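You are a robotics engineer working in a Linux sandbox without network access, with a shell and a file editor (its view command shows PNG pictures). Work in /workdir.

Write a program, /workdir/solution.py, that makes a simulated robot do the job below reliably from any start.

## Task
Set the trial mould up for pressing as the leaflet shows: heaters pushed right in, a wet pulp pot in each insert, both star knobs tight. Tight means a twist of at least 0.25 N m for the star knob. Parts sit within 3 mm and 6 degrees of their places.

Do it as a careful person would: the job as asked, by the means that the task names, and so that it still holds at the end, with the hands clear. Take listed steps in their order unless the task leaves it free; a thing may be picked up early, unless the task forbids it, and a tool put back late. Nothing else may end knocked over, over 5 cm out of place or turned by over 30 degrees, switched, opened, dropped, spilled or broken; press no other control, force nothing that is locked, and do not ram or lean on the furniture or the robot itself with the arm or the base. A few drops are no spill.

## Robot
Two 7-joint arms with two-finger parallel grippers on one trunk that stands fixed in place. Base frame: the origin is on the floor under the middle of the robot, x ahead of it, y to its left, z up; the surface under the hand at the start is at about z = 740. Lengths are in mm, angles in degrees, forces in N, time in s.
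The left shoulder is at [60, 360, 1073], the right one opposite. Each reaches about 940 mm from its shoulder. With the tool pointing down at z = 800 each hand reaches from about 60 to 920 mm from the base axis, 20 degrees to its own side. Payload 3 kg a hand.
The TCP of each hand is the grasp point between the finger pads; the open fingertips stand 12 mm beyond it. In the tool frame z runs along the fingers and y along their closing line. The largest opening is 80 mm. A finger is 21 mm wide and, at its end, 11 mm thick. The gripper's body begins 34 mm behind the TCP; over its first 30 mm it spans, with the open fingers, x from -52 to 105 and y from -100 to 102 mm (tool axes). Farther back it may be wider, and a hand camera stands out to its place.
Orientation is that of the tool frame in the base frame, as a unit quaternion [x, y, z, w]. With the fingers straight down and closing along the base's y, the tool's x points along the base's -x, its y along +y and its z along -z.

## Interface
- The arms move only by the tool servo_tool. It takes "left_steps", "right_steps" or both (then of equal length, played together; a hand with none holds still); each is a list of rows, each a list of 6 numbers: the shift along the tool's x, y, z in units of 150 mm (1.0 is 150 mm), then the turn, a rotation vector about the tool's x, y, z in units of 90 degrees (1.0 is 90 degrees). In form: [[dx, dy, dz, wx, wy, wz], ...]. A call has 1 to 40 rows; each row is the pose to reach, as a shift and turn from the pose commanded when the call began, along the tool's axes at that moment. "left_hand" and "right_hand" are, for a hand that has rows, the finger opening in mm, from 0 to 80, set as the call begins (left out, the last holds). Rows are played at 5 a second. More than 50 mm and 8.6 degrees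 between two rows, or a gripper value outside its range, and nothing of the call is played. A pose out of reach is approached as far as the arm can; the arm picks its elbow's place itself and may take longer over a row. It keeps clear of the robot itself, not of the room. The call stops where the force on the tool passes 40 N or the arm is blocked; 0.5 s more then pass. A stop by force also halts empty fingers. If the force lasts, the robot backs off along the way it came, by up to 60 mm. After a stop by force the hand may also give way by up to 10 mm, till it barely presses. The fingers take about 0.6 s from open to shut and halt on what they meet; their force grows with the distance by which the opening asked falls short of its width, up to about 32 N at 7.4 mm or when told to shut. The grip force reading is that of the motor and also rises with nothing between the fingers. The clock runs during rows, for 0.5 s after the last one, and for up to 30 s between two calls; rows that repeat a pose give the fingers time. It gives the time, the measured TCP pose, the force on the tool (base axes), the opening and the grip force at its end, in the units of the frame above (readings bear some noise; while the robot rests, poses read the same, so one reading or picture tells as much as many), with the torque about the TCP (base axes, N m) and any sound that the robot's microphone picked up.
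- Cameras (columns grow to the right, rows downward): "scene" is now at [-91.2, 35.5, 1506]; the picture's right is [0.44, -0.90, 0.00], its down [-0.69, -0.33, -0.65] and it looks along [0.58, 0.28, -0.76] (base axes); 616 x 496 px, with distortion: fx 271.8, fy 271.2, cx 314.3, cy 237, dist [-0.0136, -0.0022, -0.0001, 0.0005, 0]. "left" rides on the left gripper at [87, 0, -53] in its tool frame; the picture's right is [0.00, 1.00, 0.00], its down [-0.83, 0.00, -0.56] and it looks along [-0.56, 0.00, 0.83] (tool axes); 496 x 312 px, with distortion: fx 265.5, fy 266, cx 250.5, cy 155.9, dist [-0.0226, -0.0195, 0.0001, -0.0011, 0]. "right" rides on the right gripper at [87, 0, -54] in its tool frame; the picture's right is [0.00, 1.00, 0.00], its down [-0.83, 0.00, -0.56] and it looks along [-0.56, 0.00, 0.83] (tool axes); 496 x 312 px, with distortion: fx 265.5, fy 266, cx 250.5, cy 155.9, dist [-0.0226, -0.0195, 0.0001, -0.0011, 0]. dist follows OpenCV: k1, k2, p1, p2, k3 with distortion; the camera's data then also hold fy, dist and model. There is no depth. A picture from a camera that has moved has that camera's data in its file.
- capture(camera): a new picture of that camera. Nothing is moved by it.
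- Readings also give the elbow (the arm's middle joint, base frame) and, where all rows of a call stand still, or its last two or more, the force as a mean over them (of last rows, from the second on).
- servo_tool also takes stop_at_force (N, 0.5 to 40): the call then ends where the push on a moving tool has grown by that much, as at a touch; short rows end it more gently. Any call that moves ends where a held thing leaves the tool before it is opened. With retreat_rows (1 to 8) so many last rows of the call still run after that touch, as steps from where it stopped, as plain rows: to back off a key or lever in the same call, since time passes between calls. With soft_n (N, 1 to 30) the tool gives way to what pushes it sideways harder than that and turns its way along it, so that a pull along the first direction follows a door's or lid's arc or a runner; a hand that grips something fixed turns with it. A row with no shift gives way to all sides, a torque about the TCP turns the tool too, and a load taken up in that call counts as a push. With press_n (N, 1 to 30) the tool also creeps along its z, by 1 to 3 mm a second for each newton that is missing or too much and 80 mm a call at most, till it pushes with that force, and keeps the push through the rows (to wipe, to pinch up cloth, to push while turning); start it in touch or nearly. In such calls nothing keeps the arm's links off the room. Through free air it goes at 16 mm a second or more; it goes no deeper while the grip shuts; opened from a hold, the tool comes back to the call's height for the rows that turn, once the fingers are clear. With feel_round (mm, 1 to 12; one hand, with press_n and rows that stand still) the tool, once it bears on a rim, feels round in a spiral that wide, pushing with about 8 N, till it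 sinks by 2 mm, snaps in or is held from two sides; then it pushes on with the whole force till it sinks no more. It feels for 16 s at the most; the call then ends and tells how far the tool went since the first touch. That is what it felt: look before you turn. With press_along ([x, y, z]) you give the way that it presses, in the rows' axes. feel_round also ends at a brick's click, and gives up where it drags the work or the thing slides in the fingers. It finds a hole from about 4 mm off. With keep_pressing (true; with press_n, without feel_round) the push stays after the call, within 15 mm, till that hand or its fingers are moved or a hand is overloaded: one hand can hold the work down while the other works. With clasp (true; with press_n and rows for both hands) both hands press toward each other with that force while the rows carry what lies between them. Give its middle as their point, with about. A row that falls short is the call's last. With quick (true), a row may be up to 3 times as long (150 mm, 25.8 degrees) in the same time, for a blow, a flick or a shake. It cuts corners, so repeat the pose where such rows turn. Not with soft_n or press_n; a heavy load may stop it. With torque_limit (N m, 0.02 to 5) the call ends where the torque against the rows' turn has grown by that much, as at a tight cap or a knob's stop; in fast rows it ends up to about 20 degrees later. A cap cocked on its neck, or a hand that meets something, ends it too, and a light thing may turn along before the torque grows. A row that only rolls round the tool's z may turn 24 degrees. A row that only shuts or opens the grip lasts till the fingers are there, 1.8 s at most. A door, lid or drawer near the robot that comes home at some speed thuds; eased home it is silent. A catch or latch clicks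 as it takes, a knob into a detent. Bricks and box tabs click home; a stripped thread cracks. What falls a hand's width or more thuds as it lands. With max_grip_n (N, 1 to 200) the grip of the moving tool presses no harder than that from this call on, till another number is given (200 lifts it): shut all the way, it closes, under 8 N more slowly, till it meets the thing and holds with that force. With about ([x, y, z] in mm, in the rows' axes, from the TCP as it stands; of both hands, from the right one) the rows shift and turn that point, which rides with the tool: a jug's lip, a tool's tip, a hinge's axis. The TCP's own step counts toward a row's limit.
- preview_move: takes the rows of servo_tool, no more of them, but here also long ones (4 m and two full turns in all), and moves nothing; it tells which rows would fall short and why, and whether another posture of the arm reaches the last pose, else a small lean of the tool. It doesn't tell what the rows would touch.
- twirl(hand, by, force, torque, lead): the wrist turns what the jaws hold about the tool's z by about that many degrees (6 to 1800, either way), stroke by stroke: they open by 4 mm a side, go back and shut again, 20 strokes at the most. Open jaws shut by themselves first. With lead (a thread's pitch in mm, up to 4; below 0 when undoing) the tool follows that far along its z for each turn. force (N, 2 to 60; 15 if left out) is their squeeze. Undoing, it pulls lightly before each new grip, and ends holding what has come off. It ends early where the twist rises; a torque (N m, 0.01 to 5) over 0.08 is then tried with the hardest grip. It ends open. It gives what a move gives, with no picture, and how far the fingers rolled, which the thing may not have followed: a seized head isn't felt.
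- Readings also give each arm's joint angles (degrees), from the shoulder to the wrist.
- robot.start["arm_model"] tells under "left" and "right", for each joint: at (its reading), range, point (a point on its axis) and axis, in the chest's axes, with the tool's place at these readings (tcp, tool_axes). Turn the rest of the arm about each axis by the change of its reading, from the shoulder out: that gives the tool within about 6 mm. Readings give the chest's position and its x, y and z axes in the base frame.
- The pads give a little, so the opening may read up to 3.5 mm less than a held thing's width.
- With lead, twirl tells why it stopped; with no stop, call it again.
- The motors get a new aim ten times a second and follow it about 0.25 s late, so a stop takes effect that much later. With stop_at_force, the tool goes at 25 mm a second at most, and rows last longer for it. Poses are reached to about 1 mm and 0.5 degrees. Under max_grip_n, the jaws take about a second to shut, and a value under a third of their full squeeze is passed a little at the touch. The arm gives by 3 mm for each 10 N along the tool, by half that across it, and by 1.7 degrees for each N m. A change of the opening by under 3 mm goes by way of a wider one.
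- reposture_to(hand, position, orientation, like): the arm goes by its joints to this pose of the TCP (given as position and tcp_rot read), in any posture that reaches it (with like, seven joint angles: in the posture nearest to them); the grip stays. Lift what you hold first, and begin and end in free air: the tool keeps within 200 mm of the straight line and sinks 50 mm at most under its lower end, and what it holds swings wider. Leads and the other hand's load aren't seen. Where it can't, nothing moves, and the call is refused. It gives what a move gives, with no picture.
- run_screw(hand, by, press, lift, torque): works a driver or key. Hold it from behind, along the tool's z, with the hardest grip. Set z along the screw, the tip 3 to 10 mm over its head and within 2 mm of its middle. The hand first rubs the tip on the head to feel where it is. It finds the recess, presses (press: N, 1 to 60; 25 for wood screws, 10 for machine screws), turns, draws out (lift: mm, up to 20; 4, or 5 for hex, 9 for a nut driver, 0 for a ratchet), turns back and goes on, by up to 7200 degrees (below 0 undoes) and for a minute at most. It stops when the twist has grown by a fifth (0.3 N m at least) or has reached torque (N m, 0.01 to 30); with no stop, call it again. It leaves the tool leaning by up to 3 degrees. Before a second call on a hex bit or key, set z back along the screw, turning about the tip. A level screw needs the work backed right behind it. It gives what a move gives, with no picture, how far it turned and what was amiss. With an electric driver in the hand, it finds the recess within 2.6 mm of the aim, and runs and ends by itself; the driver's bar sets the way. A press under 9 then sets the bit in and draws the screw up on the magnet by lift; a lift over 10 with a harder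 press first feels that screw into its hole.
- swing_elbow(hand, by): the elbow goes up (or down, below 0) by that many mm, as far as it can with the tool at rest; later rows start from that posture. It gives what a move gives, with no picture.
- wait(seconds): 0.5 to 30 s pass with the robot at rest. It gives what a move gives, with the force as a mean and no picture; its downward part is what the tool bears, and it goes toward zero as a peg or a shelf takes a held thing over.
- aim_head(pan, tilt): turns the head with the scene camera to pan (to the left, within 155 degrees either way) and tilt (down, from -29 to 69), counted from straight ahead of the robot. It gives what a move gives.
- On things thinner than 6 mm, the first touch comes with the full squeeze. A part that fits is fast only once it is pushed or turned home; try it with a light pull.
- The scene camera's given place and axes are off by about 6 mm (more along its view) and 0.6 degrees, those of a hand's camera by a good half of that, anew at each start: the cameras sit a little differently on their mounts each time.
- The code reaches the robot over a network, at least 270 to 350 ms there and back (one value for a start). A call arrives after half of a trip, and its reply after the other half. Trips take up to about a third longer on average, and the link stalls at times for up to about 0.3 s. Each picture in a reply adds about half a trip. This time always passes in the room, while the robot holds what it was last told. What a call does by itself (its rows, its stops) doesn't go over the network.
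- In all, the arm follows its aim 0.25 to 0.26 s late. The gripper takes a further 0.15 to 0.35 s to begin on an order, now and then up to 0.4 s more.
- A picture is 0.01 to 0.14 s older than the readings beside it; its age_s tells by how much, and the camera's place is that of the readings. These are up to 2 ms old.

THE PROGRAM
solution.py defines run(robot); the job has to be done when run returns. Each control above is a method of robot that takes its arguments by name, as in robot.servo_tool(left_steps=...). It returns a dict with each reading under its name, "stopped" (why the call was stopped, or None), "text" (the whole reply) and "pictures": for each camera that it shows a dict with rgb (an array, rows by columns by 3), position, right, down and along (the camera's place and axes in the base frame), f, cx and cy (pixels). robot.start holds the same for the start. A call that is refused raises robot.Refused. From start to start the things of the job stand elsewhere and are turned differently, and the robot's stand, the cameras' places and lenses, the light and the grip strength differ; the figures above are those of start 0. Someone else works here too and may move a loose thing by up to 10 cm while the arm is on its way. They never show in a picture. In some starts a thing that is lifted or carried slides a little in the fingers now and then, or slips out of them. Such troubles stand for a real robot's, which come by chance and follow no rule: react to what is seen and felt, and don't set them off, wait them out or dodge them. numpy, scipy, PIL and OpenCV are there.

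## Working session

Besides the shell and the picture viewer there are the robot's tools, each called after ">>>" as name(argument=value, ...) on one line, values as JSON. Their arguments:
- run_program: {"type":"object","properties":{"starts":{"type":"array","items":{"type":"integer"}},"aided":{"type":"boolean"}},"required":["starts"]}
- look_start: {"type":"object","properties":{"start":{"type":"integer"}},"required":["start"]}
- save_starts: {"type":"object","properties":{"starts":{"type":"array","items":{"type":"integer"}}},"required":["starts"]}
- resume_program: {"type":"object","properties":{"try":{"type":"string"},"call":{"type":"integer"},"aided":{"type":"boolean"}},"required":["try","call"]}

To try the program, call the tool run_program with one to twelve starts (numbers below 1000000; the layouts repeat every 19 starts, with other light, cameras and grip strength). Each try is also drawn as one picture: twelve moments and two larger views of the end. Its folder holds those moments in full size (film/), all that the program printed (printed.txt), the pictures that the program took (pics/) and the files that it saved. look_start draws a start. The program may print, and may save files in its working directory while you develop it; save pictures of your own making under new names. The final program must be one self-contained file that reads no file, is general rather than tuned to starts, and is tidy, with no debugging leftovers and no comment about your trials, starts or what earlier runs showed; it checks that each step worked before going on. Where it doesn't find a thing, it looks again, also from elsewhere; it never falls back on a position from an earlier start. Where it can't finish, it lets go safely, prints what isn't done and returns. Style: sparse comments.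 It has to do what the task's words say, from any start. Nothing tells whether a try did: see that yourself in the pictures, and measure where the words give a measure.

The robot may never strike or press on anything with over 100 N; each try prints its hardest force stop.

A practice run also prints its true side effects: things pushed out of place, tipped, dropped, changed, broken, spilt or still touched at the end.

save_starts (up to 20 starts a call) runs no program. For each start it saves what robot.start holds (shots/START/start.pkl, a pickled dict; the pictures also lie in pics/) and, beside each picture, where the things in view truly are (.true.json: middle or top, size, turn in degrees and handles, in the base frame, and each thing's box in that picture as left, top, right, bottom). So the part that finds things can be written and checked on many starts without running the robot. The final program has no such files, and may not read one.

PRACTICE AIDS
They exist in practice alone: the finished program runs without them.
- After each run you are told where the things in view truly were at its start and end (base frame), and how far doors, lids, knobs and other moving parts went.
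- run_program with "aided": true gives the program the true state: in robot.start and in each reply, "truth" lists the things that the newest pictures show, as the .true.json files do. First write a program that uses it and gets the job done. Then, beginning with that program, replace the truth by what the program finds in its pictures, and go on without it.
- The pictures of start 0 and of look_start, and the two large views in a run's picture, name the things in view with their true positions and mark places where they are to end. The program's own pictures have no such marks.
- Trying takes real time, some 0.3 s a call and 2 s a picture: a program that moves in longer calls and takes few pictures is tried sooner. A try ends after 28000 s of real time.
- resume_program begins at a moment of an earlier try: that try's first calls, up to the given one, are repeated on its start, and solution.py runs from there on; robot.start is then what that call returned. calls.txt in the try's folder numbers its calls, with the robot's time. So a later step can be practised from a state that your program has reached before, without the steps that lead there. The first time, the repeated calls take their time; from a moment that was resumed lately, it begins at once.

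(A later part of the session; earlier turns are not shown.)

```bash
cd /workdir && cat src/f_arm.py src/e_bench.py
```

```text
# ---------------------------------------------------------------- arms

FOLDED, STRETCHED = 216.0, 700.0  # from shoulder to wrist


class Setback(Exception):
    """A step went wrong in a way that a fresh look and another try may mend."""


@dataclass(eq=False)
class Grasp:
    """A way to hold a part: the tool's pose, and the lean and roll at which the part then is as in its seat."""
    part: Part
    pose: np.ndarray
    level: float
    bank: float = 0.0
    slack = 3.0

    @property
    def by_edge(self):
        return abs(self.bank) > 45

    @property
    def width(self):
        return 11.0 if self.by_edge else 2 * self.part.kind.radius

    @property
    def opening(self):
        return 28.0 if self.by_edge else self.part.kind.opening

    @property
    def offset(self):
        """The part's place in the tool's frame; the fingers centre it."""
        x, y, z = (self.part.place - self.pose[:3]) @ tool_axes(*self.pose[3:])
        return vec(x, 5 * np.sign(self.bank), 29.5) if self.by_edge else vec(x, y * (self.bank != 0), z)

    @property
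    def solid(self):
        return (self.carried(self.pose).solid() - self.pose[:3]) @ tool_axes(*self.pose[3:])

    @property
    def approach(self):
        return shifted(self.pose, -(70 if self.part.kind is PLATE else 48) * tool_axes(*self.pose[3:])[:, 2])

    @property
    def brink(self):
        """From here on the hand feels its way."""
        return 0.8 * self.approach + 0.2 * self.pose

    @property
    def upright_lean(self):
        """The lean at which the part can be left upright on the table (or on its side, if upside down), or None."""
        wanted = self.level - np.copysign(90, self.level) * self.part.upside_down
        lean = float(np.clip(wanted, -56, 28))
        return lean if abs(lean - wanted) < (3 if self.part.kind is SENSOR else 13) else None

    def likeness(self, pose):
        """1 for a tool pose that differs only in its yaw, 2 for the same one."""
        change = self.pose - pose
        return (norm(change[:3]) < 12 and norm(change[4:]) < 6) * (1 + (abs(wrap(change[3], 180)) < 25))

    def placing(self, place, *angles):
        """The tool's pose that puts the part's place there."""
        return np.r_[place - tool_axes(*angles) @ self.offset, angles]

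    def carried(self, pose):
        """The part with the tool at a pose."""
        twist = self.part.yaw - self.pose[3] if self.part.kind not in ROUND else 0.0
        tilt = vec(self.level - pose[4], pose[5] - self.bank) * np.cos(np.radians(twist))
        return Part(self.part.kind, pose[:3] + tool_axes(*pose[3:]) @ self.offset, pose[3] + twist, *tilt)

    def roll_over(self, pose):
        """From a pose with the tilted plate's punches on the table: the pose in which the hand is past it
        after drawing it upright, and the plate on its punches."""
        tilted = self.carried(pose)
        plate = replace(tilted, roll=0.0)
        plate.place = tilted.place + (tilted.axes - plate.axes) @ vec(0, -PUNCH_TIP, -PUNCH_DEPTH)
        return shifted(pose, 56 * plate.axes[:, 1] - 3 * EZ), plate


class SkewGrasp(Grasp):
    """A hold on a fallen part at any angle to its axis, good only for taking it into the open."""
    upright_lean = None

    @property
    def width(self):
        return min(2 * self.part.kind.radius, self.part.kind.height)

    @property
    def opening(self):
        kind = self.part.kind
        return 2 * np.hypot(kind.radius, kind.body[0]) + 14

    @property
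    def slack(self):
        return self.opening - self.width

    @property
    def offset(self):
        return (self.part.place - self.pose[:3]) @ tool_axes(*self.pose[3:])

    def carried(self, pose):
        return replace(self.part, place=pose[:3] + tool_axes(*pose[3:]) @ self.offset,
                       yaw=self.part.yaw + pose[3] - self.pose[3])


class Arm:
    """One arm, with the pose last commanded; its yaw isn't wrapped."""

    def __init__(self, robot, name):
        self.robot, self.name = robot, name
        self.side = 1 if name == "left" else -1
        self.shoulder = vec(60, 360 * self.side, 1073)
        self.reply = robot.start
        self.mount, self.tint = NOMINAL_MOUNT, np.zeros(3)
        self.load = None
        self.adopt_reading()

    def reading(self, key):
        return self.reply[f"{self.name}_{key}"]

    @property
    def measured(self):
        return vec(*self.reading("position")), Rotation.from_quat(self.reading("tcp_rot")).as_matrix()

    @property
    def position(self):
        return self.pose[:3]

    @property
    def axes(self):
        return tool_axes(*self.pose[3:])

    @property
    def width(self):
        return self.reading("gripper_width")

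    @property
    def swung(self):
        """Whether the elbow has gone far out of its upright plane."""
        return abs(self.reading("joint angles")[2]) > 45

    def adopt_reading(self):
        position, axes = self.measured
        self.pose = np.r_[position, tool_angles(axes)]
        wrist = bearing(position - self.shoulder) + self.side * self.reading("joint angles")[6]
        self.pose[3] = wrist + wrap(self.pose[3] - wrist)
        self.anchored = False

    def wrist(self, pose):
        """Where the wrist is for a pose, counted from the shoulder."""
        fingers = tool_axes(*pose[3:])[:, 2]
        flange = pose[:3] - 210 * fingers - self.shoulder
        outward = flange - (flange @ fingers) * fingers
        return flange - 88 * outward / norm(outward)

    def kept_out(self, pose):
        """The pose, moved outward where the arm would have to swing its elbow toward the trunk."""
        wrist = self.wrist(pose)
        return shifted(pose, max(0, FOLDED + 6 - norm(wrist[:2])) * heading(bearing(wrist)))

    def middle_yaw(self, point):
        """The yaw in the middle of the wrist's roll."""
        return bearing(point[:3] - self.shoulder) - 45 * self.side

    def unwound(self, pose):
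        middle = self.middle_yaw(pose)
        return np.r_[pose[:3], middle + wrap(pose[3] - middle), pose[4:]]

    def strain(self, pose):
        """A cost that grows toward the limits of the arm's reach and its wrist's roll, and near the trunk."""
        wrist, roll = self.wrist(pose), abs(pose[3] - self.middle_yaw(pose)) + norm(pose[4:]) / 2
        if not 155 < norm(wrist) < STRETCHED or roll > 154:
            return np.inf
        flange_x, room = pose[0] - 210 * tool_axes(*pose[3:])[0, 2], norm(wrist[:2]) - FOLDED
        excess = np.maximum(0, (norm(wrist) + 40 - STRETCHED, (75 - room) / 3, roll - 120, 240 - flange_x))
        return excess.sum() / 4 + 200 * (room < 0)

    def rows(self, poses):
        back = self.axes.T
        return [[*(back @ (pose[:3] - self.position) / 150), *(rotvec(back @ tool_axes(*pose[3:])) / 90)] for pose in poses]

    def took(self, reply, pose):
        """Notes a move's reply; returns why the move didn't end at its pose, or None."""
        self.reply, self.pose = reply, np.array(pose)
        DBG.move(self)  #DBG
        position, axes = self.measured
        short = norm(position - self.position) > 9 or norm(rotvec(axes @ self.axes.T)) > 5
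        self.anchored &= norm(position - self.position) < 4.5
        if reply["stopped"] or short or "out of reach" in reply["text"]:
            self.adopt_reading()
        self.check_load()
        return reply["stopped"] or ("it fell short" if short else None)

    def play(self, poses, opening=None, **options):
        """Plays poses as rows and returns why they were stopped, or None."""
        if opening is not None and abs(opening - self.width) > 2:
            options[f"{self.name}_hand"] = float(opening)
        while len(poses):
            # A row's turn counts from the call's first pose, so a call stays under half a turn.
            count = next((i for i, pose in enumerate(poses) if i == 40 or norm((pose - self.pose)[3:]) > 165), len(poses))
            batch, poses = poses[:count], poses[count:]
            reply = self.robot.servo_tool(**{f"{self.name}_steps": self.rows(batch)}, **options)
            stopped = self.took(reply, batch[-1])
            options.pop(f"{self.name}_hand", None)
            if "press_n" in options or "soft_n" in options:
                self.adopt_reading()
            if stopped:
                return stopped
        return None

    def check_load(self):
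        if self.load and (self.width < self.load.width - 9 or "left the tool" in self.reply["text"]):
            kind, self.load = self.load.part.kind, None
            raise Setback(f"the {kind.name} slipped from the fingers")

    def move(self, poses, opening=None):
        stopped = self.play(poses, opening)
        if stopped:
            raise Setback(f"the {self.name} arm stopped: {stopped}")

    def line(self, goal, step=45.0, eased=True, start=None):
        """Poses along a straight line to a pose or a point."""
        start = self.pose if start is None else start
        way = np.r_[goal, start[len(goal):]] - start
        count = max(1, int(np.ceil(max(norm(way[:3]) / step, norm(way[3:]) / 7.2) * (1.5 if eased else 1))))
        share = np.arange(1, count + 1)[:, None] / count
        return list(start + way * (share * share * (3 - 2 * share) if eased else share))

    def glide(self, goal, step=20.0):
        self.move(self.line(goal, step))

    def rise(self, z):
        if z > self.pose[2]:
            self.glide(at_height(self.pose, z), 30)

    def touch(self, goal, force, slow=0.0):
        """Goes toward a point, the last `slow` mm of the way slowly; True if the hand met something."""
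        start, way = self.pose, goal[:3] - self.position
        brake = shifted(start, way * max(0, 1 - slow / norm(way)))
        rows = self.line(brake, 4.5, False) * (slow < norm(way)) + self.line(goal[:3], 1.6, False, brake) * (slow > 0)
        stopped = self.play(rows, stop_at_force=force)
        if stopped and "as was asked" in stopped:
            self.pose = shifted(start, way * ((self.position - start[:3]) @ way) / (way @ way))
        return bool(stopped)

    def set_fingers(self, opening, **options):
        self.play([self.pose] * 3, opening, **options)

    def grip(self, grasp):
        """Shuts the fingers on a part; False, with them open again, if it isn't between them."""
        self.play([self.pose] * 4, 0, max_grip_n=8 if grasp.part.kind is POT else 200)
        if -7 < self.width - grasp.width < grasp.slack:
            self.load = replace(grasp, pose=np.r_[self.best_position(), self.pose[3:]])
            return True
        self.set_fingers(grasp.opening)
        return False

    def release(self):
        grasp, self.load = self.load, None
        self.set_fingers(min(grasp.opening, max(66, self.width + 12)))

    def twirl(self, by, force, torque=0.4):
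        """Screws down what is in the fingers; returns the twist (N m) that ended it, or zero."""
        reply = self.robot.twirl(hand=self.name, by=by, force=force, torque=torque, lead=1.25)
        self.took(reply, self.pose)
        self.adopt_reading()
        stopped = reply["stopped"] or ""
        told = re.search(r"at about ([\d.]+) N m", stopped)
        return float(told[1]) if told else torque * ("rose to the torque" in stopped)

    def anchor(self):
        """Makes the commanded pose exactly known again; high up, also brings a drifted elbow back."""
        joints, outward = vec(*self.reading("joint angles")), bearing(self.position - self.shoulder)
        if self.pose[2] > 885 and abs(joints[2]) > 20:
            upright = vec(-self.side * outward, joints[1] * np.cos(np.radians(joints[2])), 0, joints[3], 0, joints[5],
                          self.side * (self.pose[3] - outward))
            joints += (upright - joints) * min(1, 40 / abs(joints[2]))
        elif self.anchored:
            return
        try:
            reply = self.robot.reposture_to(hand=self.name, position=self.position.tolist(), like=joints.tolist(),
                                            orientation=Rotation.from_matrix(self.axes).as_quat().tolist())
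        except self.robot.Refused:
            return
        self.anchored = True
        self.took(reply, self.pose)

    def best_position(self):
        """Both the reading and the aim tell where the tool is."""
        error = self.measured[0] - self.position
        return self.position + error * (0.7 if self.anchored and norm(error) < 4 else 1.0)

    def look(self):
        picture = self.robot.capture(camera=self.name)
        DBG.picture(self, picture)  #DBG
        axes = turn((0.7 if self.anchored else 1.0) * rotvec(self.measured[1] @ self.axes.T)) @ self.axes
        view = View(picture["pictures"][self.name], self.best_position(), axes, self.width, self.mount)
        view.set_tint(self.tint)
        return view


# ---------------------------------------------------------------- the bench

CLUTTER_HEIGHT = 30.0


def hand_boxes(opening, load=None, shut=False):
    """The hand and its load, as boxes (low corner, high corner) in the tool's frame."""
    boxes = [((-33, -102, -300), (33, 102, -34)), ((-52, -80, -300), (62, 80, -38)),
             ((62, -62, -300), (85, 62, -38)), ((85, -42, -300), (108, 42, -38)), ((-62, -75, -300), (62, 75, -100))]
    for side, (outer, front) in product((-1, 1), ((14.5, 12), (21, -4), (27, -13))):
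        low, high = sorted((side * opening / 2 * (not shut), side * (opening / 2 + outer)))
        boxes.append(((-10.5, low, -40), (10.5, high, front)))
    if load is not None:
        boxes.append((load.min(0), load.max(0)))
    return np.array(boxes, float)


def box_corners(boxes):
    return np.stack([boxes[:, ends, range(3)] for ends in product((0, 1), repeat=3)], 1)


def lowest(pose, boxes):
    return pose[2] + (box_corners(boxes) @ tool_axes(*pose[3:])[2]).min()


def clearance(cloud, pose, boxes):
    near = cloud[np.linalg.norm(cloud[:, :2] - pose[:2], axis=1) < 300]
    local = ((near - pose[:3]) @ tool_axes(*pose[3:]))[:, None]
    gaps = np.maximum(np.maximum(boxes[:, 0] - local, local - boxes[:, 1]), 0)
    return float(np.sqrt((gaps ** 2).sum(-1).min(initial=1e4)))


def passing_height(cloud, pose, boxes):
    """The lowest TCP height at which the hand passes well over everything."""
    near = cloud[np.linalg.norm(cloud[:, :2] - pose[:2], axis=1) < 300]
    local = ((near - at_height(pose, 0)) @ turn(pose[3] * EZ))[:, None]
    solids = box_corners(boxes) @ tool_axes(0, *pose[4:]).T
    low, high = solids.min(1), solids.max(1)
    under = ((local[..., :2] > low[:, :2] - 16) & (local[..., :2] < high[:, :2] + 16)).all(-1)
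    return max(TABLE + 70, ((local[..., 2] - low[:, 2] + 12) * under).max(initial=0))


class Bench:
    """What is known of the table: the base, loose parts, the leaflet, clutter and free room."""

    def __init__(self):
        self.grid = Grid(vec(640, 200, TABLE), (440, 760), 4)
        self.base, self.parts, self.leaflet = None, [], None
        self.free = np.zeros(self.grid.points.shape[:2], bool)
        self.clutter = self.wall = np.empty((0, 3))

    def loose(self, kind):
        return [part for part in self.parts if part.kind is kind]

    def left_to_fit(self, kind):
        return kind.count - sum(fitted is kind for fitted, _ in self.base.fitted)

    def beside_base(self, view):
        mask = view.clear.copy()
        for solid in [self.base.block(), *self.base.solids(1)]:
            view.paint(mask, solid)
        return mask

    def detect(self, view, kind, floor=TABLE, lying=False):
        """Loose parts of a kind in one picture, on the table or on top of the base."""
        if not self.left_to_fit(kind):
            return []
        found = find_heaters(view, floor) if kind is HEATER else (find_lying if lying else find_round)(view, kind, floor)
        if floor == TABLE:
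            mask = self.beside_base(view)
            found = [part for part in found if not self.in_bore(part) and self.before_leaflet(part.place)]
        else:
            mask = view.clear.copy()
            for part in self.base.parts() + [part for part in self.parts if part.floor == TABLE]:
                if part.kind is kind:
                    view.paint(mask, part.solid())
            found = [part for part in found if self.base.underlies(part.middle + 30 * part.axis * (kind is HEATER))]
        return [part for part in found if view.sees((part.middle + kind.height / 2 * EZ)[None], mask)[0]]

    def in_bore(self, part):
        return part.kind is HEATER and self.base.underlies(part.place + 70 * part.axis)

    def before_leaflet(self, point):
        if self.leaflet is None:
            return True
        depth, side, _ = (point - self.leaflet[0]) @ turn(self.leaflet[1] * EZ)
        return depth < 0 or abs(side) > 210

    def locate_base(self, views):
        if self.base and self.base.refit(views, (5, 3, 1.5)):
            return True
        for place, yaw in find_base(views, () if self.base and self.left_to_fit(INSERT) < INSERT.count else POCKETS):
            base = Base(place, yaw)
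            if self.base:
                base.fitted, base.seats = self.base.fitted, self.base.seats
            if base.refit(views, (5, 3, 1.5)):
                self.base = base
                return True
        return False

    def gather(self, views, kind, floor=TABLE, near=None):
        """A kind's parts in the pictures; fallen ones are sought where too few stand, or none at a given place."""
        apart = max(1.6 * kind.radius, 24)
        found = distinct([part for view in views for part in self.detect(view, kind, floor)], apart)
        enough = (len(found) >= self.left_to_fit(kind) if near is None
                  else any(norm(part.middle - near) < apart for part in found))
        if kind.body and not enough:
            fallen = distinct([part for view in views for part in self.detect(view, kind, floor, lying=True)], apart)
            found += [part for part in fallen if all(norm(part.middle - other.middle) > apart for other in found)]
        return found[:self.left_to_fit(kind)]

    def rebuild(self, views):
        """Takes everything in afresh from pictures of the whole table."""
        points = self.grid.points
        seen = np.array([view.sees(points) for view in views])
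        tones = np.array([view.sample(view.tone, view.project(points)) for view in views])
        self.free = (seen & coloured(tones, "table")).any(0)
        self.find_leaflet((seen & coloured(tones, "pale")).any(0) & ~self.free)
        self.parts = [part for kind in (HEATER, *ROUND) for part in self.gather(views, kind)]
        if self.left_to_fit(PLATE):
            plate = find_plate(views, [self.base.block(3)])
            self.parts += [plate] * bool(plate)
        busy = np.zeros_like(self.free)
        for view in views:
            mask = view.clear.copy()
            for solid in [self.base.block(5), *self.base.solids(5), *(p.solid(5) for p in self.parts + self.base.parts())]:
                view.paint(mask, solid)
            busy |= view.sees(points, mask)
        labels, _ = ndimage.label(ndimage.binary_opening(self.free, iterations=2))
        largest = labels == np.bincount(labels[labels > 0]).argmax()
        table = np.zeros(largest.shape, np.uint8)
        cv2.fillConvexPoly(table, cv2.convexHull(cv2.findNonZero(largest.astype(np.uint8))), 1)
        self.free &= table > 0
        busy = ndimage.binary_opening(busy & ~self.free & ndimage.binary_erosion(table, iterations=3))
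        self.clutter = points[busy] + CLUTTER_HEIGHT * EZ

    def find_leaflet(self, white):
        """The leaflet stands like a tent: a long white foot with free table before and beside it."""
        sheet = Grid(vec(35, 0, 0), (25, 200), 25).points.reshape(-1, 3)
        front = segment((-8, -210, 0), (-8, 210, 0), 16)[0]
        sides = np.array([(x, y, 0) for x in (10, 30) for y in (-220, 220)], float)
        best = 1.3
        for yaw in range(-44, 45, 2):
            back = turn(yaw * EZ).T
            score = sum(weight * self.grid.total(field.astype(np.float32), offsets @ back) / len(offsets)
                        for weight, field, offsets in ((1, white, sheet), (1, self.free, front), (0.3, self.free, sides)))
            cell = np.unravel_index(score.argmax(), score.shape)
            if score[cell] > best:
                best, self.leaflet = score[cell], (self.grid.points[cell], yaw)
        DBG.log("leaflet", self.leaflet, best)  #DBG
        if self.leaflet:
            face = [(z / 2.75 - 3, y, z) for z in range(0, 271, 10) for y in range(-216, 217, 12)]
            rear = [(193 - x, y, z) for x, y, z in face[::2]]
            self.wall = self.leaflet[0] + np.array(face + rear) @ turn(self.leaflet[1] * EZ).T

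    def update(self, view, sought):
        """Takes in the loose parts of one picture; returns those of the sought part's kind."""
        mask, shown = self.beside_base(view), {}
        for kind in (HEATER, *ROUND):
            shown[kind] = (self.gather([view], kind, sought.floor, sought.middle) if kind is sought.kind
                           else self.detect(view, kind))
        if sought.kind.body and (sought.tipped or not shown[sought.kind]):
            still = follow_outline(view, sought)
            rivals = [part for part in shown[sought.kind] if norm(part.middle - still.middle) < 30]
            if still.score > max([0.5] + [part.score for part in rivals if part.tipped]):
                shown[sought.kind] = [still] + [part for part in shown[sought.kind] if part not in rivals]
        if sought.kind is PLATE:
            plate = refine_plate([view], sought)
            plate = plate if plate.score > 0.6 else find_plate([view], [self.base.block(3)])
            shown[PLATE] = [plate] * bool(plate)
        for kind, found in shown.items():
            others = [p for p in self.loose(kind) if all(norm((p.middle - f.middle)[:2]) > 22 for f in found)]
            others.sort(key=lambda part: view.sees(part.top(), mask).mean())
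            self.parts = [p for p in self.parts if p.kind is not kind] + (found + others)[:self.left_to_fit(kind)]
        return [part for part in shown[sought.kind] if part in self.parts]

    def cloud(self, without=None, clutter=True):
        """Points on top of everything that the hand could meet."""
        return np.vstack([self.base.top(), self.wall, self.clutter[:len(self.clutter) * clutter],
                          *(part.top() for part in self.parts if part is not without)])

    def route(self, start, end, boxes, step, bend):
        """Poses from above `start` to above `end`, low but over everything."""
        cloud, options = self.cloud(), []
        for gap in (None, 40, 110, 170) if self.leaflet else (None,):
            stops = [start, end]
            if gap:
                back = heading(self.leaflet[1])
                stops[1:1] = [shifted(pose, -back * max(0, (pose[:3] - self.leaflet[0]) @ back + gap)) for pose in stops]
            stops = np.array(stops)
            steps = np.diff(stops, axis=0)
            marks = np.r_[0, np.cumsum(np.maximum(np.linalg.norm(steps[:, :2], axis=1),
                                                  step / 7 * np.linalg.norm(steps[:, 3:], axis=1)) + 1e-3)]
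            way = np.linspace(0, marks[-1], int(marks[-1] / step) + 2)
            poses = np.array([bend(pose) for pose in np.column_stack([np.interp(way, marks, column) for column in stops.T])])
            need = np.array([passing_height(cloud, pose, boxes) for pose in poses])
            need[[0, -1]] = np.maximum(need[[0, -1]], stops[[0, -1], 2])
            z = (need - 0.9 * np.abs(way[:, None] - way)).max(1)
            poses[:, 2] = np.minimum(np.maximum.accumulate(z), np.maximum.accumulate(z[::-1])[::-1])
            options.append((poses[:, 2].max() + 0.1 * marks[-1], len(options), poses))
            if poses[:, 2].max() < max(start[2], end[2], 905) + 1:
                break
        return min(options)[2]

    def mark(self, part, margin, free):
        """Notes whether the table under and around a part is free."""
        cells = np.rint((part.solid(margin) - self.grid.points[0, 0])[:, 1::-1] / self.grid.step).astype(np.int32)
        self.free = cv2.fillConvexPoly(self.free.astype(np.uint8), cv2.convexHull(cells), int(free)) > 0

    def take(self, part):
        self.parts.remove(part)
        if part.kind in ROUND or part.tipped:
            self.mark(part, 8, free=True)

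    def is_free(self, points):
        cells = np.rint((points - self.grid.points[0, 0])[:, :2] / self.grid.step).astype(int)
        return self.free[tuple(np.clip(cells, 0, np.array(self.free.shape) - 1).T)].all()

    def free_spots(self, radius, near):
        """Places on open table away from the base and its heater lanes, the nearest first."""
        points = self.grid.points[::4, ::4]
        room = ndimage.distance_transform_edt(self.free)[::4, ::4] * self.grid.step
        x, y, _ = np.moveaxis(np.abs(self.base.local(points) + 55 * EX), -1, 0)
        spots = points[(room > radius + 26) & ((x > 150 + radius) | (y > 170 + radius))]
        for part in self.parts:
            gaps = np.linalg.norm(spots[:, None, :2] - part.top()[:, :2], axis=2).min(1, initial=np.inf)
            spots = spots[gaps > radius + 36]
        return spots[np.argsort(np.linalg.norm(spots - near, axis=1))]
```

```bash
cd /workdir && cat src/d_find.py
```

```text
# ---------------------------------------------------------------- parts

@dataclass(frozen=True)
class Kind:
    name: str
    count: int
    radius: float         # half of what the fingers hold
    height: float
    grip: float           # TCP above the part's place
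    opening: float
    flanks: tuple = ()    # straight runs of a turned part: from (along, radius) to (along, radius)
    arcs: tuple = ()      # (along, radius) of the edges round it
    rims: tuple = ()      # radii of the round edges on its top
    colours: tuple = ()   # (radius, colour) on its top
    body: tuple = ()      # (along, colour) of the middle of its coloured side


HEATER = Kind("heater", 3, 9, 9, 3.5, 36, ((-13, 8.87, 12.7, 8.87), (13, 6, 82, 6)),
              ((-8.14, 9.22), (-4.35, 9.22), (12.7, 8.87), (82.1, 5.5)))
SENSOR = Kind("sensor", 1, 7.5, 38, 28, 36, ((0, 3, 11, 3), (15, 7.4, 38, 7.4)), ((0, 2.8), (15, 7), (38, 6.8)),
              (6.8,), ((3.5, "green"),), (26.5, "green"))
INSERT = Kind("insert", 3, 26, 40, 30, 72, ((0, 26, 40, 26),), ((0, 25.6), (40, 25.6)),
              (20, 25.6), ((23, "brass"), (16, "brass")), (20, "brass"))
POT = Kind("pot", 3, 24, 32, 31, 66, ((0, 13.6, 29, 19.9), (29, 23.6, 32, 23.6)), ((0, 13.3), (32, 23.6)),
           (18.2, 23.6), ((21.2, "pulp"),), (20, "beige"))
SLEEVE = Kind("sleeve", 2, 12.5, 36, 30, 45, ((0, 12.2, 36, 12.2),), ((0, 12), (36, 12)),
              (8.1, 12), ((10, "blue"),), (18, "blue"))
PLATE = Kind("punch plate", 1, 24, 0, -6.5, 62)
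KNOB = Kind("star knob", 2, 19, 17, 14, 56, ((0, 19, 17, 19),), (), (4.4, 8.6), ((6.5, "brass"), (13, "black")))
ROUND = SENSOR, INSERT, POT, SLEEVE, KNOB

CRADLED, FALLEN = (24.0, 0.0), (9.0, 2.0)  # a heater's height and pitch
PUNCHES, PUNCH_DEPTH, PUNCH_TIP = (-64, 0, 64), 39.0, 10.5


@dataclass(eq=False)
class Part:
    """`place` is a round part's foot, a heater's head, or the middle of the plate's top face."""
    kind: Kind
    place: np.ndarray
    yaw: float = 0.0
    pitch: float = 0.0
    roll: float = 0.0
    score: float = 1.0

    @property
    def axes(self):
        return Rotation.from_euler("ZYX", (self.yaw, self.pitch, self.roll), degrees=True).as_matrix()

    @property
    def axis(self):
        return self.axes[:, 2 if self.kind in ROUND else 0]

    @property
    def middle(self):
        return self.place + self.axis * (self.kind.height / 2 if self.kind in ROUND else 0)

    @property
    def tipped(self):
        return self.axes[2, 2] < 0.85

    @property
    def upside_down(self):
        return self.axes[2, 2] < -0.7

    def end_for_end(self):
        return replace(self, place=self.place + self.kind.height * self.axis, yaw=self.yaw + 180, pitch=180 - self.pitch)

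    def rings(self, margin=0.0, spacing=100.0):
        u, v = (self.axes[:, :2] if self.kind in ROUND else self.axes[:, 1:]).T
        stations = [station for a, ra, b, rb in self.kind.flanks
                    for station in np.linspace((a - margin, ra), (b + margin, rb), int((b - a) / spacing) + 2)]
        return np.vstack([circle(self.place + along * self.axis, r + margin, 8 + 4 * int(r / 6), u, v)[0]
                          for along, r in stations])

    def solid(self, margin=0.0):
        """Points whose hull holds the part."""
        if self.kind is not PLATE:
            return self.rings(margin)
        x, y = 126 + margin, 24 + margin
        tips = corners((-77, -PUNCH_TIP, -PUNCH_DEPTH), (77, PUNCH_TIP, -PUNCH_DEPTH))
        return self.place + np.vstack([corners((-x, -y, -10 - margin), (x, y, margin)), tips]) @ self.axes.T

    def top(self):
        """Points all over the part's upper side."""
        if self.kind is HEATER or self.kind in ROUND and self.tipped:
            return self.rings(spacing=8)
        if self.kind is PLATE:
            face = Grid(np.zeros(3), (126, 24), 6).points.reshape(-1, 3)
            tips = [circle(vec(x, 0, -PUNCH_DEPTH), PUNCH_TIP, 8)[0] for x in PUNCHES]
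            points = np.vstack([face, face - 10 * EZ, *tips])
        else:
            points = np.vstack([circle(self.kind.height * EZ, r, int(1.5 * r) + 4)[0]
                                for r in np.arange(self.kind.radius, 0, -7)])
        return self.place + points @ self.axes.T

    @property
    def floor(self):
        return BASE_TOP if self.solid()[:, 2].min() > BASE_TOP - 10 else TABLE

    def resting(self, floor=TABLE):
        return replace(self, place=self.place + (floor - self.solid()[:, 2].min()) * EZ)


def ranked(parts):
    return sorted(parts, key=lambda part: -part.score)


def best_of(parts):
    return max(parts, key=lambda part: part.score, default=None)


def distinct(parts, apart):
    kept = []
    for part in ranked(parts):
        if all(norm((part.middle - other.middle)[:2]) > apart for other in kept):
            kept.append(part)
    return kept


def field_of_view(view, z, step, reach=330):
    """A raster over what a picture shows of a level, out to `reach` from under the camera."""
    coarse = Grid(at_height(view.eye, z), reach, 10).points
    shown = coarse[view.sees(coarse) & (np.linalg.norm((coarse - view.eye)[..., :2], axis=-1) < reach)]
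    low, high = (shown.min(0), shown.max(0)) if len(shown) else (coarse[0, 0], coarse[0, 0])
    return Grid((low + high) / 2, (high - low)[:2] / 2 + 20, step)


def rim_edges(kind, foot):
    return join([circle(foot + kind.height * EZ, r, 16 + int(r)) for r in kind.rims])


def hollow(view, insert):
    """Whether a picture shows the cavity in an insert's top, and not its closed foot."""
    top = insert.place + INSERT.height * insert.axis
    rings = (circle(top, r, 24, *insert.axes[:, :2].T)[0] for r in (23, 17))
    rim, wall = (view.sample(view.tone, view.project(ring))[:, 0] for ring in rings)
    return np.median(abs(rim - wall)) > 0.13


def find_round(view, kind, foot=TABLE, around=None, span=20, least=0.68):
    """Upright parts of a kind with their foot at a given height."""
    top, step = foot + kind.height, 1.0 if kind.radius < 20 else 1.5
    grid = field_of_view(view, top, step) if around is None else Grid(at_height(around, top), span + 30, step)
    level = Level(view, grid)
    colour = np.mean([level.colour_score(circle(0, r, 16)[0], c) for r, c in kind.colours], axis=0)
    if colour.max() < 0.6:
        return []
    edge, seen = level.edge_score(*rim_edges(kind, np.zeros(3)))
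    score = edge * np.minimum(colour / 0.8, 1) * (colour > 0.6) * (seen > 0.6) * np.sqrt(seen)
    parts = [Part(kind, at_height(grid.points[cell], foot), score=float(score[cell]))
             for cell in grid.peaks(score, least, 8)]
    parts = [part for part in parts if kind is not INSERT or hollow(view, part)]
    return [p for p in distinct(parts, max(1.6 * kind.radius, 24)) if around is None or norm((p.place - around)[:2]) < span]


def refine_round(views, part):
    place, share, _ = fit_edges(views, lambda view, p: rim_edges(part.kind, at_height(p, part.place[2])),
                                part.place[:2], 3.0, (3, 1.5))
    return Part(part.kind, at_height(place, part.place[2]), score=share)


def facing_frame(view, point, axis):
    """Across an axis as the camera sees it, and from the axis toward the camera."""
    side = np.cross(axis, view.eye - point)
    side /= norm(side)
    return side, np.cross(side, axis)


def outline(view, part, length=np.inf):
    """The edges of a turned part that lies on its side, up to a length along it."""
    kind, axis = part.kind, part.axis
    side, front = facing_frame(view, part.place, axis)
    distance, along = (view.eye - part.place) @ np.c_[front, axis]
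    edges = []
    for (a, ra, b, rb), sign in product(kind.flanks, (-1, 1)):
        ahead = (ra + (rb - ra) * (along - a) / (b - a)) / distance
        if b < length:
            out = sign * np.sqrt(max(1 - ahead ** 2, 0)) * side + np.clip(ahead, -1, 1) * front
            points, tangents = segment(part.place + (a + 1) * axis + ra * out, part.place + (b - 1) * axis + rb * out,
                                       min(14, int((b - a) / 2.5) + 1))
            edges.append((points, tangents * (abs(ahead) < 0.9)))
    angles = np.radians(np.linspace(-60, 60, 9))[:, None]
    edges += [(part.place + station * axis + r * (np.cos(angles) * front + np.sin(angles) * side),
               np.cos(angles) * side - np.sin(angles) * front) for station, r in kind.arcs if station < length]
    points, tangents = join(edges)
    ends = (part.place + kind.height * axis, axis, kind.rims), (part.place, -axis, kind.arcs[0][1:])
    for end, out, radii in ends if kind.rims else ():
        height, depth = (view.eye - end) @ out, (end - points) @ out
        if height > 0:
            crossing = points + (view.eye - points) * (depth / (depth + height))[:, None]
            tangents[(depth > 0.1) & (np.linalg.norm(crossing - end, axis=1) < radii[-1])] = 0
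        ring, around = join([circle(end, r, 16, side, front) for r in radii])
        points, tangents = join([(points, tangents), (ring, around * (height > 0.3 * distance))])
    return points, tangents


def refine_lying(view, part, spread, length=np.inf, reaches=(3, 2, 1.5)):
    """Fits place, yaw and pitch, within the given uncertainties."""
    p, share, _ = fit_edges([view], lambda _, q: outline(view, Part(part.kind, q[:3], *q[3:]), length),
                            (*part.place, part.yaw, part.pitch), vec(*spread), reaches)
    return Part(part.kind, p[:3], *p[3:], score=share)


def blobs(view, mask, z, least, most):
    """The middle pixels of patches whose area, if they are at the height z, is within bounds."""
    _, _, stats, centres = cv2.connectedComponentsWithStats(mask * view.clear)
    for area, pixel in zip(stats[1:, cv2.CC_STAT_AREA], centres[1:]):
        distance = norm(view.on_level(pixel, z) - view.eye)
        if distance < 480 and least < area * (distance / view.focal[0]) ** 2 < most:
            yield pixel


def rate_heater(view, heater, length=np.inf):
    score, seen = view.support(*outline(view, heater, length))
    front = facing_frame(view, heater.place, heater.axis)[1]
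    tone = view.sample(view.tone, view.project(heater.place + 9 * front + vec(-6.3, 0, 4, 8)[:, None] * heater.axis))
    white = coloured(tone[1:], "pale") & (tone[1:, 0] > tone[0, 0] + 0.15)
    return float(score * seen * white.mean())


def find_heaters(view, floor=TABLE):
    """Heaters, by their red bands. Only from close by do their height and pitch show."""
    def guess(yaw, height, pitch):
        z = floor + height
        front = facing_frame(view, view.on_level(band, z + 6), heading(yaw))[1]
        heater = Part(HEATER, view.on_level(band, z + 7 * front[2]) - 7 * front + 6.3 * heading(yaw), yaw, pitch)
        return replace(heater, score=rate_heater(view, heater))

    found, redness = [], view.tone[..., 1]
    bands = coloured(view.tone, "red") & (redness > 0.6 * ndimage.maximum_filter(redness, 13))
    bands = cv2.morphologyEx(bands.astype(np.uint8), cv2.MORPH_CLOSE, np.ones((7, 7)))
    rests = (CRADLED, FALLEN) if floor == TABLE else (FALLEN,)
    for band in blobs(view, bands, floor + 30, 9, 170):
        rough = best_of(guess(yaw, *rests[0]) for yaw in range(-180, 180, 6))
        if rough.score < 0.2:
            continue
        close = norm(rough.place - view.eye) < 185
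        guesses = [best_of(guess(rough.yaw + yaw, *attitude) for yaw in range(-9, 10, 3))
                   for attitude in (product((9, 17, 25, 33), (-10, 0, 10)) if close else rests)]
        if close:
            best = best_of(refine_lying(view, heater, (5, 5, 6, 4, 6)) for heater in ranked(guesses)[:3])
            for height, pitch in rests:
                if abs(best.place[2] - floor - height) < 4.5 and abs(best.pitch - pitch) < 4:
                    place = view.on_level(view.project(best.place), floor + height)
                    best = refine_lying(view, Part(HEATER, place, best.yaw, pitch), (3, 3, 0.1, 3, 0.1))
        else:
            fits = [refine_lying(view, heater, (3, 3, 0.1, 3, 0.1)) for heater in guesses]
            best = max(fits, key=lambda fit: rate_heater(view, fit) + 0.05 * (fit is fits[0]))
        found.append(replace(best, score=rate_heater(view, best)))
    return distinct([heater for heater in found if heater.score > 0.35], 15)


def rate_lying(view, part):
    return replace(part, score=float(np.prod(view.support(*outline(view, part)))))


def follow_outline(view, part, twist=3):
    """A round part as a picture shows it from the side, near where it is thought to be."""
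    nearby = (rate_lying(view, replace(part, place=place)) for place in Grid(part.place, 6, 2).points.reshape(-1, 3))
    part = refine_lying(view, best_of(nearby), (4, 4, 0.1, twist, 0.1), reaches=(4, 2.5, 1.5))
    slant = (view.eye - part.middle) @ part.axis / norm(view.eye - part.middle)
    if part.kind is INSERT and abs(slant) > 0.38:
        facing = part if slant > 0 else part.end_for_end()
        part = facing if hollow(view, facing) else facing.end_for_end()
    return rate_lying(view, part)


def find_lying(view, kind, floor=TABLE):
    """Round parts that have fallen over."""
    def guess(yaw, pitch=71.0 if kind is POT else 90.0):
        part = Part(kind, np.zeros(3), yaw, pitch).resting(floor)
        body = part.place + along * part.axis
        return rate_lying(view, replace(part, place=part.place + view.on_level(pixel, body[2]) - body))

    along, colour = kind.body
    found, area = [], 4 * kind.radius * (kind.height - along)
    mask = cv2.morphologyEx(coloured(view.tone, colour).astype(np.uint8), cv2.MORPH_CLOSE, np.ones((3, 3)))
    for pixel in blobs(view, mask, floor + kind.radius, 0.5 * area, 2.4 * area):
        guesses = ranked(best_of(map(guess, range(yaw, yaw + 45, 5))) for yaw in range(0, 360, 45))[:4]
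        fits = [follow_outline(view, part, 8) for part in guesses + [guess(0, 180)] * (kind is INSERT)]
        DBG.log("lying", kind.name, [(round(f.yaw), round(f.score, 2)) for f in fits])  #DBG
        found.append(best_of(fits))
    return [part for part in found if part.score > 0.5]


def plate_face():
    border = [segment((-122, y, 0), (122, y, 0), 24) for y in (-23.8, 23.8)]
    border += [segment((x, -21, 0), (x, 21, 0), 8) for x in (-125.7, 125.7)]
    marks = [circle(vec(x, 0, 0), r, 12) for x, r in ((-110, 8.3), (-64, 4.5), (0, 4.5), (64, 4.5), (110, 8.3))]
    return join(border), join(marks)


def plate_edges(view, p):
    axes = Part(PLATE, p[:3], *p[3:]).axes
    eye = (view.eye - p[:3]) @ axes
    facing = eye / norm(eye)
    border, (marks, tangents) = plate_face()
    edges = [(border[0], border[1] * ((eye[2] > 0) | ((border[0] * eye)[:, 1:2] > 23.7 ** 2))),
             (marks, tangents * (facing[2] > 0.3))]
    for side in (-1, 1):
        lower, tangents = segment((-122, 23.8 * side, -10), (122, 23.8 * side, -10), 16)
        edges.append((lower, tangents * (facing[1] * side > 0.35)))
        for x in PUNCHES:
            out = side * heading(bearing(eye - x * EX) + 90)
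            flank, tangents = segment(vec(x, 0, -20) + 15.3 * out, vec(x, 0, -34) + 12 * out, 6)
            rise = (-10 - flank[:, 2:]) / np.maximum(eye[2] - flank[:, 2:], 1e-3)
            past_slab = abs(flank[:, 1:2] + rise * (eye[1] - flank[:, 1:2])) > 25
            edges.append((flank, tangents * past_slab * (abs(eye[1]) > 1.8 * abs(eye[2]))))
    points, tangents = join(edges)
    return p[:3] + points @ axes.T, tangents @ axes.T


def match_pattern(level, pattern, inside, colour, yaws):
    """The best place and yaw on a level for a pattern of edges around a coloured area."""
    best = 0.0, None, None
    area = (coloured(level.tone, colour) * level.seen).sum() * level.grid.step ** 2
    for yaw in yaws if area > 1500 else ():
        back = turn(yaw * EZ).T
        edge, seen = level.edge_score(pattern[0] @ back, pattern[1] @ back)
        score = edge * np.sqrt(seen) * (seen > 0.55) * level.colour_score(inside @ back, colour)
        cell = np.unravel_index(score.argmax(), score.shape)
        if score[cell] > best[0]:
            best = float(score[cell]), level.grid.points[cell], float(yaw)
    return best


def refine_plate(views, part):
    spread = vec(4, 4, 1, 3, 0.5, 2) if part.tipped else vec(4, 4, 4, 3, 2, 2)
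    p, share, count = fit_edges(views, plate_edges, (*part.place, part.yaw, part.pitch, part.roll), spread, (4, 2.5, 1.5))
    return Part(PLATE, p[:3], *p[3:], score=share * min(1, count / 60))


def find_plate(views, keep_out):
    """The punch plate, lying on its punches or tipped onto a long edge; None if it isn't seen."""
    face = np.array([(x, y, 0) for x in range(-100, 101, 40) for y in (-15, 15)], float)
    rim = join([segment((-122, y, 0), (122, y, 0), 24) for y in (-4.6, 4.6)]
               + [segment((x, -3, 0), (x, 3, 0), 3) for x in (-126, 126)])
    for tipped in (False, True):
        pattern, inside = (rim, face[::2] * EX) if tipped else (join(plate_face()), face)
        guesses = []
        for view in views:
            level = Level(view, field_of_view(view, 786.0 if tipped else 782.0, 2.5))
            for solid in keep_out:
                level.blank(view, solid)
            score, place, yaw = match_pattern(level, pattern, inside, "steel", np.arange(-90, 90, 2.5))
            if score > 0.25 and tipped:
                guesses += [Part(PLATE, place - 14 * heading(a + 90) - 20 * EZ, a, 0, 65, score) for a in (yaw, yaw + 180)]
            elif score > 0.25:
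                guesses.append(Part(PLATE, place, yaw, score=score))
        plates = [refine_plate(views, guess) for guess in ranked(guesses)[:6]]
        DBG.log("plates", [(p.place.round(), round(p.score, 2), np.round([p.yaw, p.pitch, p.roll])) for p in plates])  #DBG
        best = best_of(plates)
        if best and best.score > 0.6:
            return best
    return None


def misplacement(view, part):
    """How far from its place a picture shows a part; infinite if it isn't seen near there."""
    if part.kind is HEATER:
        drawn = [replace(part, place=part.place - out * part.axis) for out in np.arange(-2.0, 72.0)]
        best = max(drawn, key=lambda heater: rate_heater(view, heater, 13))
        best = refine_lying(view, best, (2, 2, 0.1, 0.1, 0.1), 13)
        places = [best.place] if rate_heater(view, best, 13) > 0.4 else []
    elif part.kind is PLATE:
        plate = refine_plate([view], part)
        places = [plate.place] if plate.score > 0.6 and norm(rotvec(plate.axes @ part.axes.T)) < 4 else []
    else:
        places = [refine_round([view], found).place
                  for found in find_round(view, part.kind, part.place[2], part.place, least=0.38)]
    DBG.log("misplaced", part.kind.name, [place - part.place for place in places])  #DBG
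    return min((norm(place - part.place) for place in places), default=np.inf)


# ---------------------------------------------------------------- the mould's base

POCKETS, POSTS = (-64.0, 0.0, 64.0), (-110.0, 110.0)
# In the leaflet's order.
SEATS = {HEATER: [(-63.0, y, 764.0) for y in POCKETS], SENSOR: [(-39.0, -32.0, 781.0)],
         INSERT: [(0.0, y, 780.0) for y in POCKETS], POT: [(0.0, y, 794.0) for y in POCKETS],
         SLEEVE: [(0.0, y, BASE_TOP) for y in POSTS], PLATE: [(0.0, 0.0, 838.0)], KNOB: [(0.0, y, 838.0) for y in POSTS]}


def base_face(pockets):
    edges = [segment((x, -125, -0.7), (x, 125, -0.7), 24) for x in (-49.8, 49.8)]
    edges += [segment((-46, y, -0.7), (46, y, -0.7), 12) for y in (-129.6, 129.6)]
    edges += [circle(vec(x, y, 0), 4.7, 16) for x in (-37, 37) for y in (-116, 116)]
    return join(edges + [circle(vec(0, y, 0), 27.1, 24) for y in pockets])


class Base:
    """The mould's base: x runs along the heater bores, y along the row of pockets."""

    def __init__(self, centre, yaw):
        self.centre, self.yaw = at_height(centre, 0), yaw
        self.fitted, self.seats = [], dict(SEATS)

    def next_seat(self, kind):
        return next(seat for seat in self.seats[kind] if (kind, seat) not in self.fitted)

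    def put_off_lanes_near(self, points):
        self.seats[HEATER] = sorted(SEATS[HEATER], key=lambda seat: -sum(norm(self.point(*seat) - p) for p in points))

    def point(self, x, y, z):
        return self.centre + turn(self.yaw * EZ) @ vec(x, y, z)

    def local(self, point):
        return (point - self.centre) @ turn(self.yaw * EZ)

    def underlies(self, point):
        x, y, _ = self.local(point)
        return abs(x) < 54 and abs(y) < 132

    def parts(self):
        return [Part(kind, self.point(*seat), yaw=self.yaw + 90 * (kind is PLATE)) for kind, seat in self.fitted]

    def solids(self, margin=0.0):
        """What stands on the base."""
        posts = [drum(self.point(0, y, BASE_TOP), 8 + margin, 55 + margin) for y in POSTS]
        return posts + [part.solid(margin) for part in self.parts() if part.kind is not HEATER]

    def block(self, margin=0.0):
        box = corners((-54 - margin, -132 - margin, TABLE), (54 + margin, 132 + margin, BASE_TOP + margin))
        return np.array([self.point(*corner) for corner in box])

    def top(self):
        face = Grid(vec(0, 0, BASE_TOP), (52, 130), 6.5).points.reshape(-1, 3) @ turn(self.yaw * EZ).T + self.centre
        posts = [circle(self.point(0, y, z), r, 8)[0] for y in POSTS for z, r in ((815, 8), (834, 8), (847, 4))]
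        return np.vstack([face, *posts, *(part.top() for part in self.parts())])

    def refit(self, views, reaches=(4, 2, 1.5)):
        """Corrects the pose from pictures; False where they don't show the base here."""
        face = base_face([y for y in POCKETS if not any(kind is INSERT and seat[1] == y for kind, seat in self.fitted)])
        masks = [view.clear.copy() for view in views]
        for view, mask in zip(views, masks):
            for solid in self.solids(2.5):
                view.paint(mask, solid)

        def model(view, p):
            back = turn(p[2] * EZ).T
            return face[0] @ back + vec(p[0], p[1], BASE_TOP + p[3]), face[1] @ back

        p, share, count = fit_edges(views, model, (*self.centre[:2], self.yaw, 0), vec(5, 5, 2, 0.5), reaches, masks)
        DBG.log("base fit", p, round(share, 2), count)  #DBG
        if share < (0.6 if len(views) == 1 else 0.5) or count < 35:
            return False
        shift, twist = vec(p[0], p[1], 0) - self.centre, p[2] - self.yaw
        weight = 1.0 if norm(shift) > 2.5 or abs(twist) > 1 else min(count / 280, 1.0)
        self.centre, self.yaw = self.centre + weight * shift, self.yaw + weight * twist
        return True


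def find_base(views, pockets=POCKETS):
    """Candidates for the base's pose, the best first."""
    inside = np.array([(x, y, 0) for x in (-44, 44) for y in range(-100, 101, 25)], float)
    found = [match_pattern(Level(view, field_of_view(view, BASE_TOP, 2.5)), base_face(pockets), inside, "steel",
                           range(-45, 46, 3)) for view in views]
    return [(place, yaw) for score, place, yaw in sorted(found, key=lambda f: -f[0]) if score > 0.25]
```

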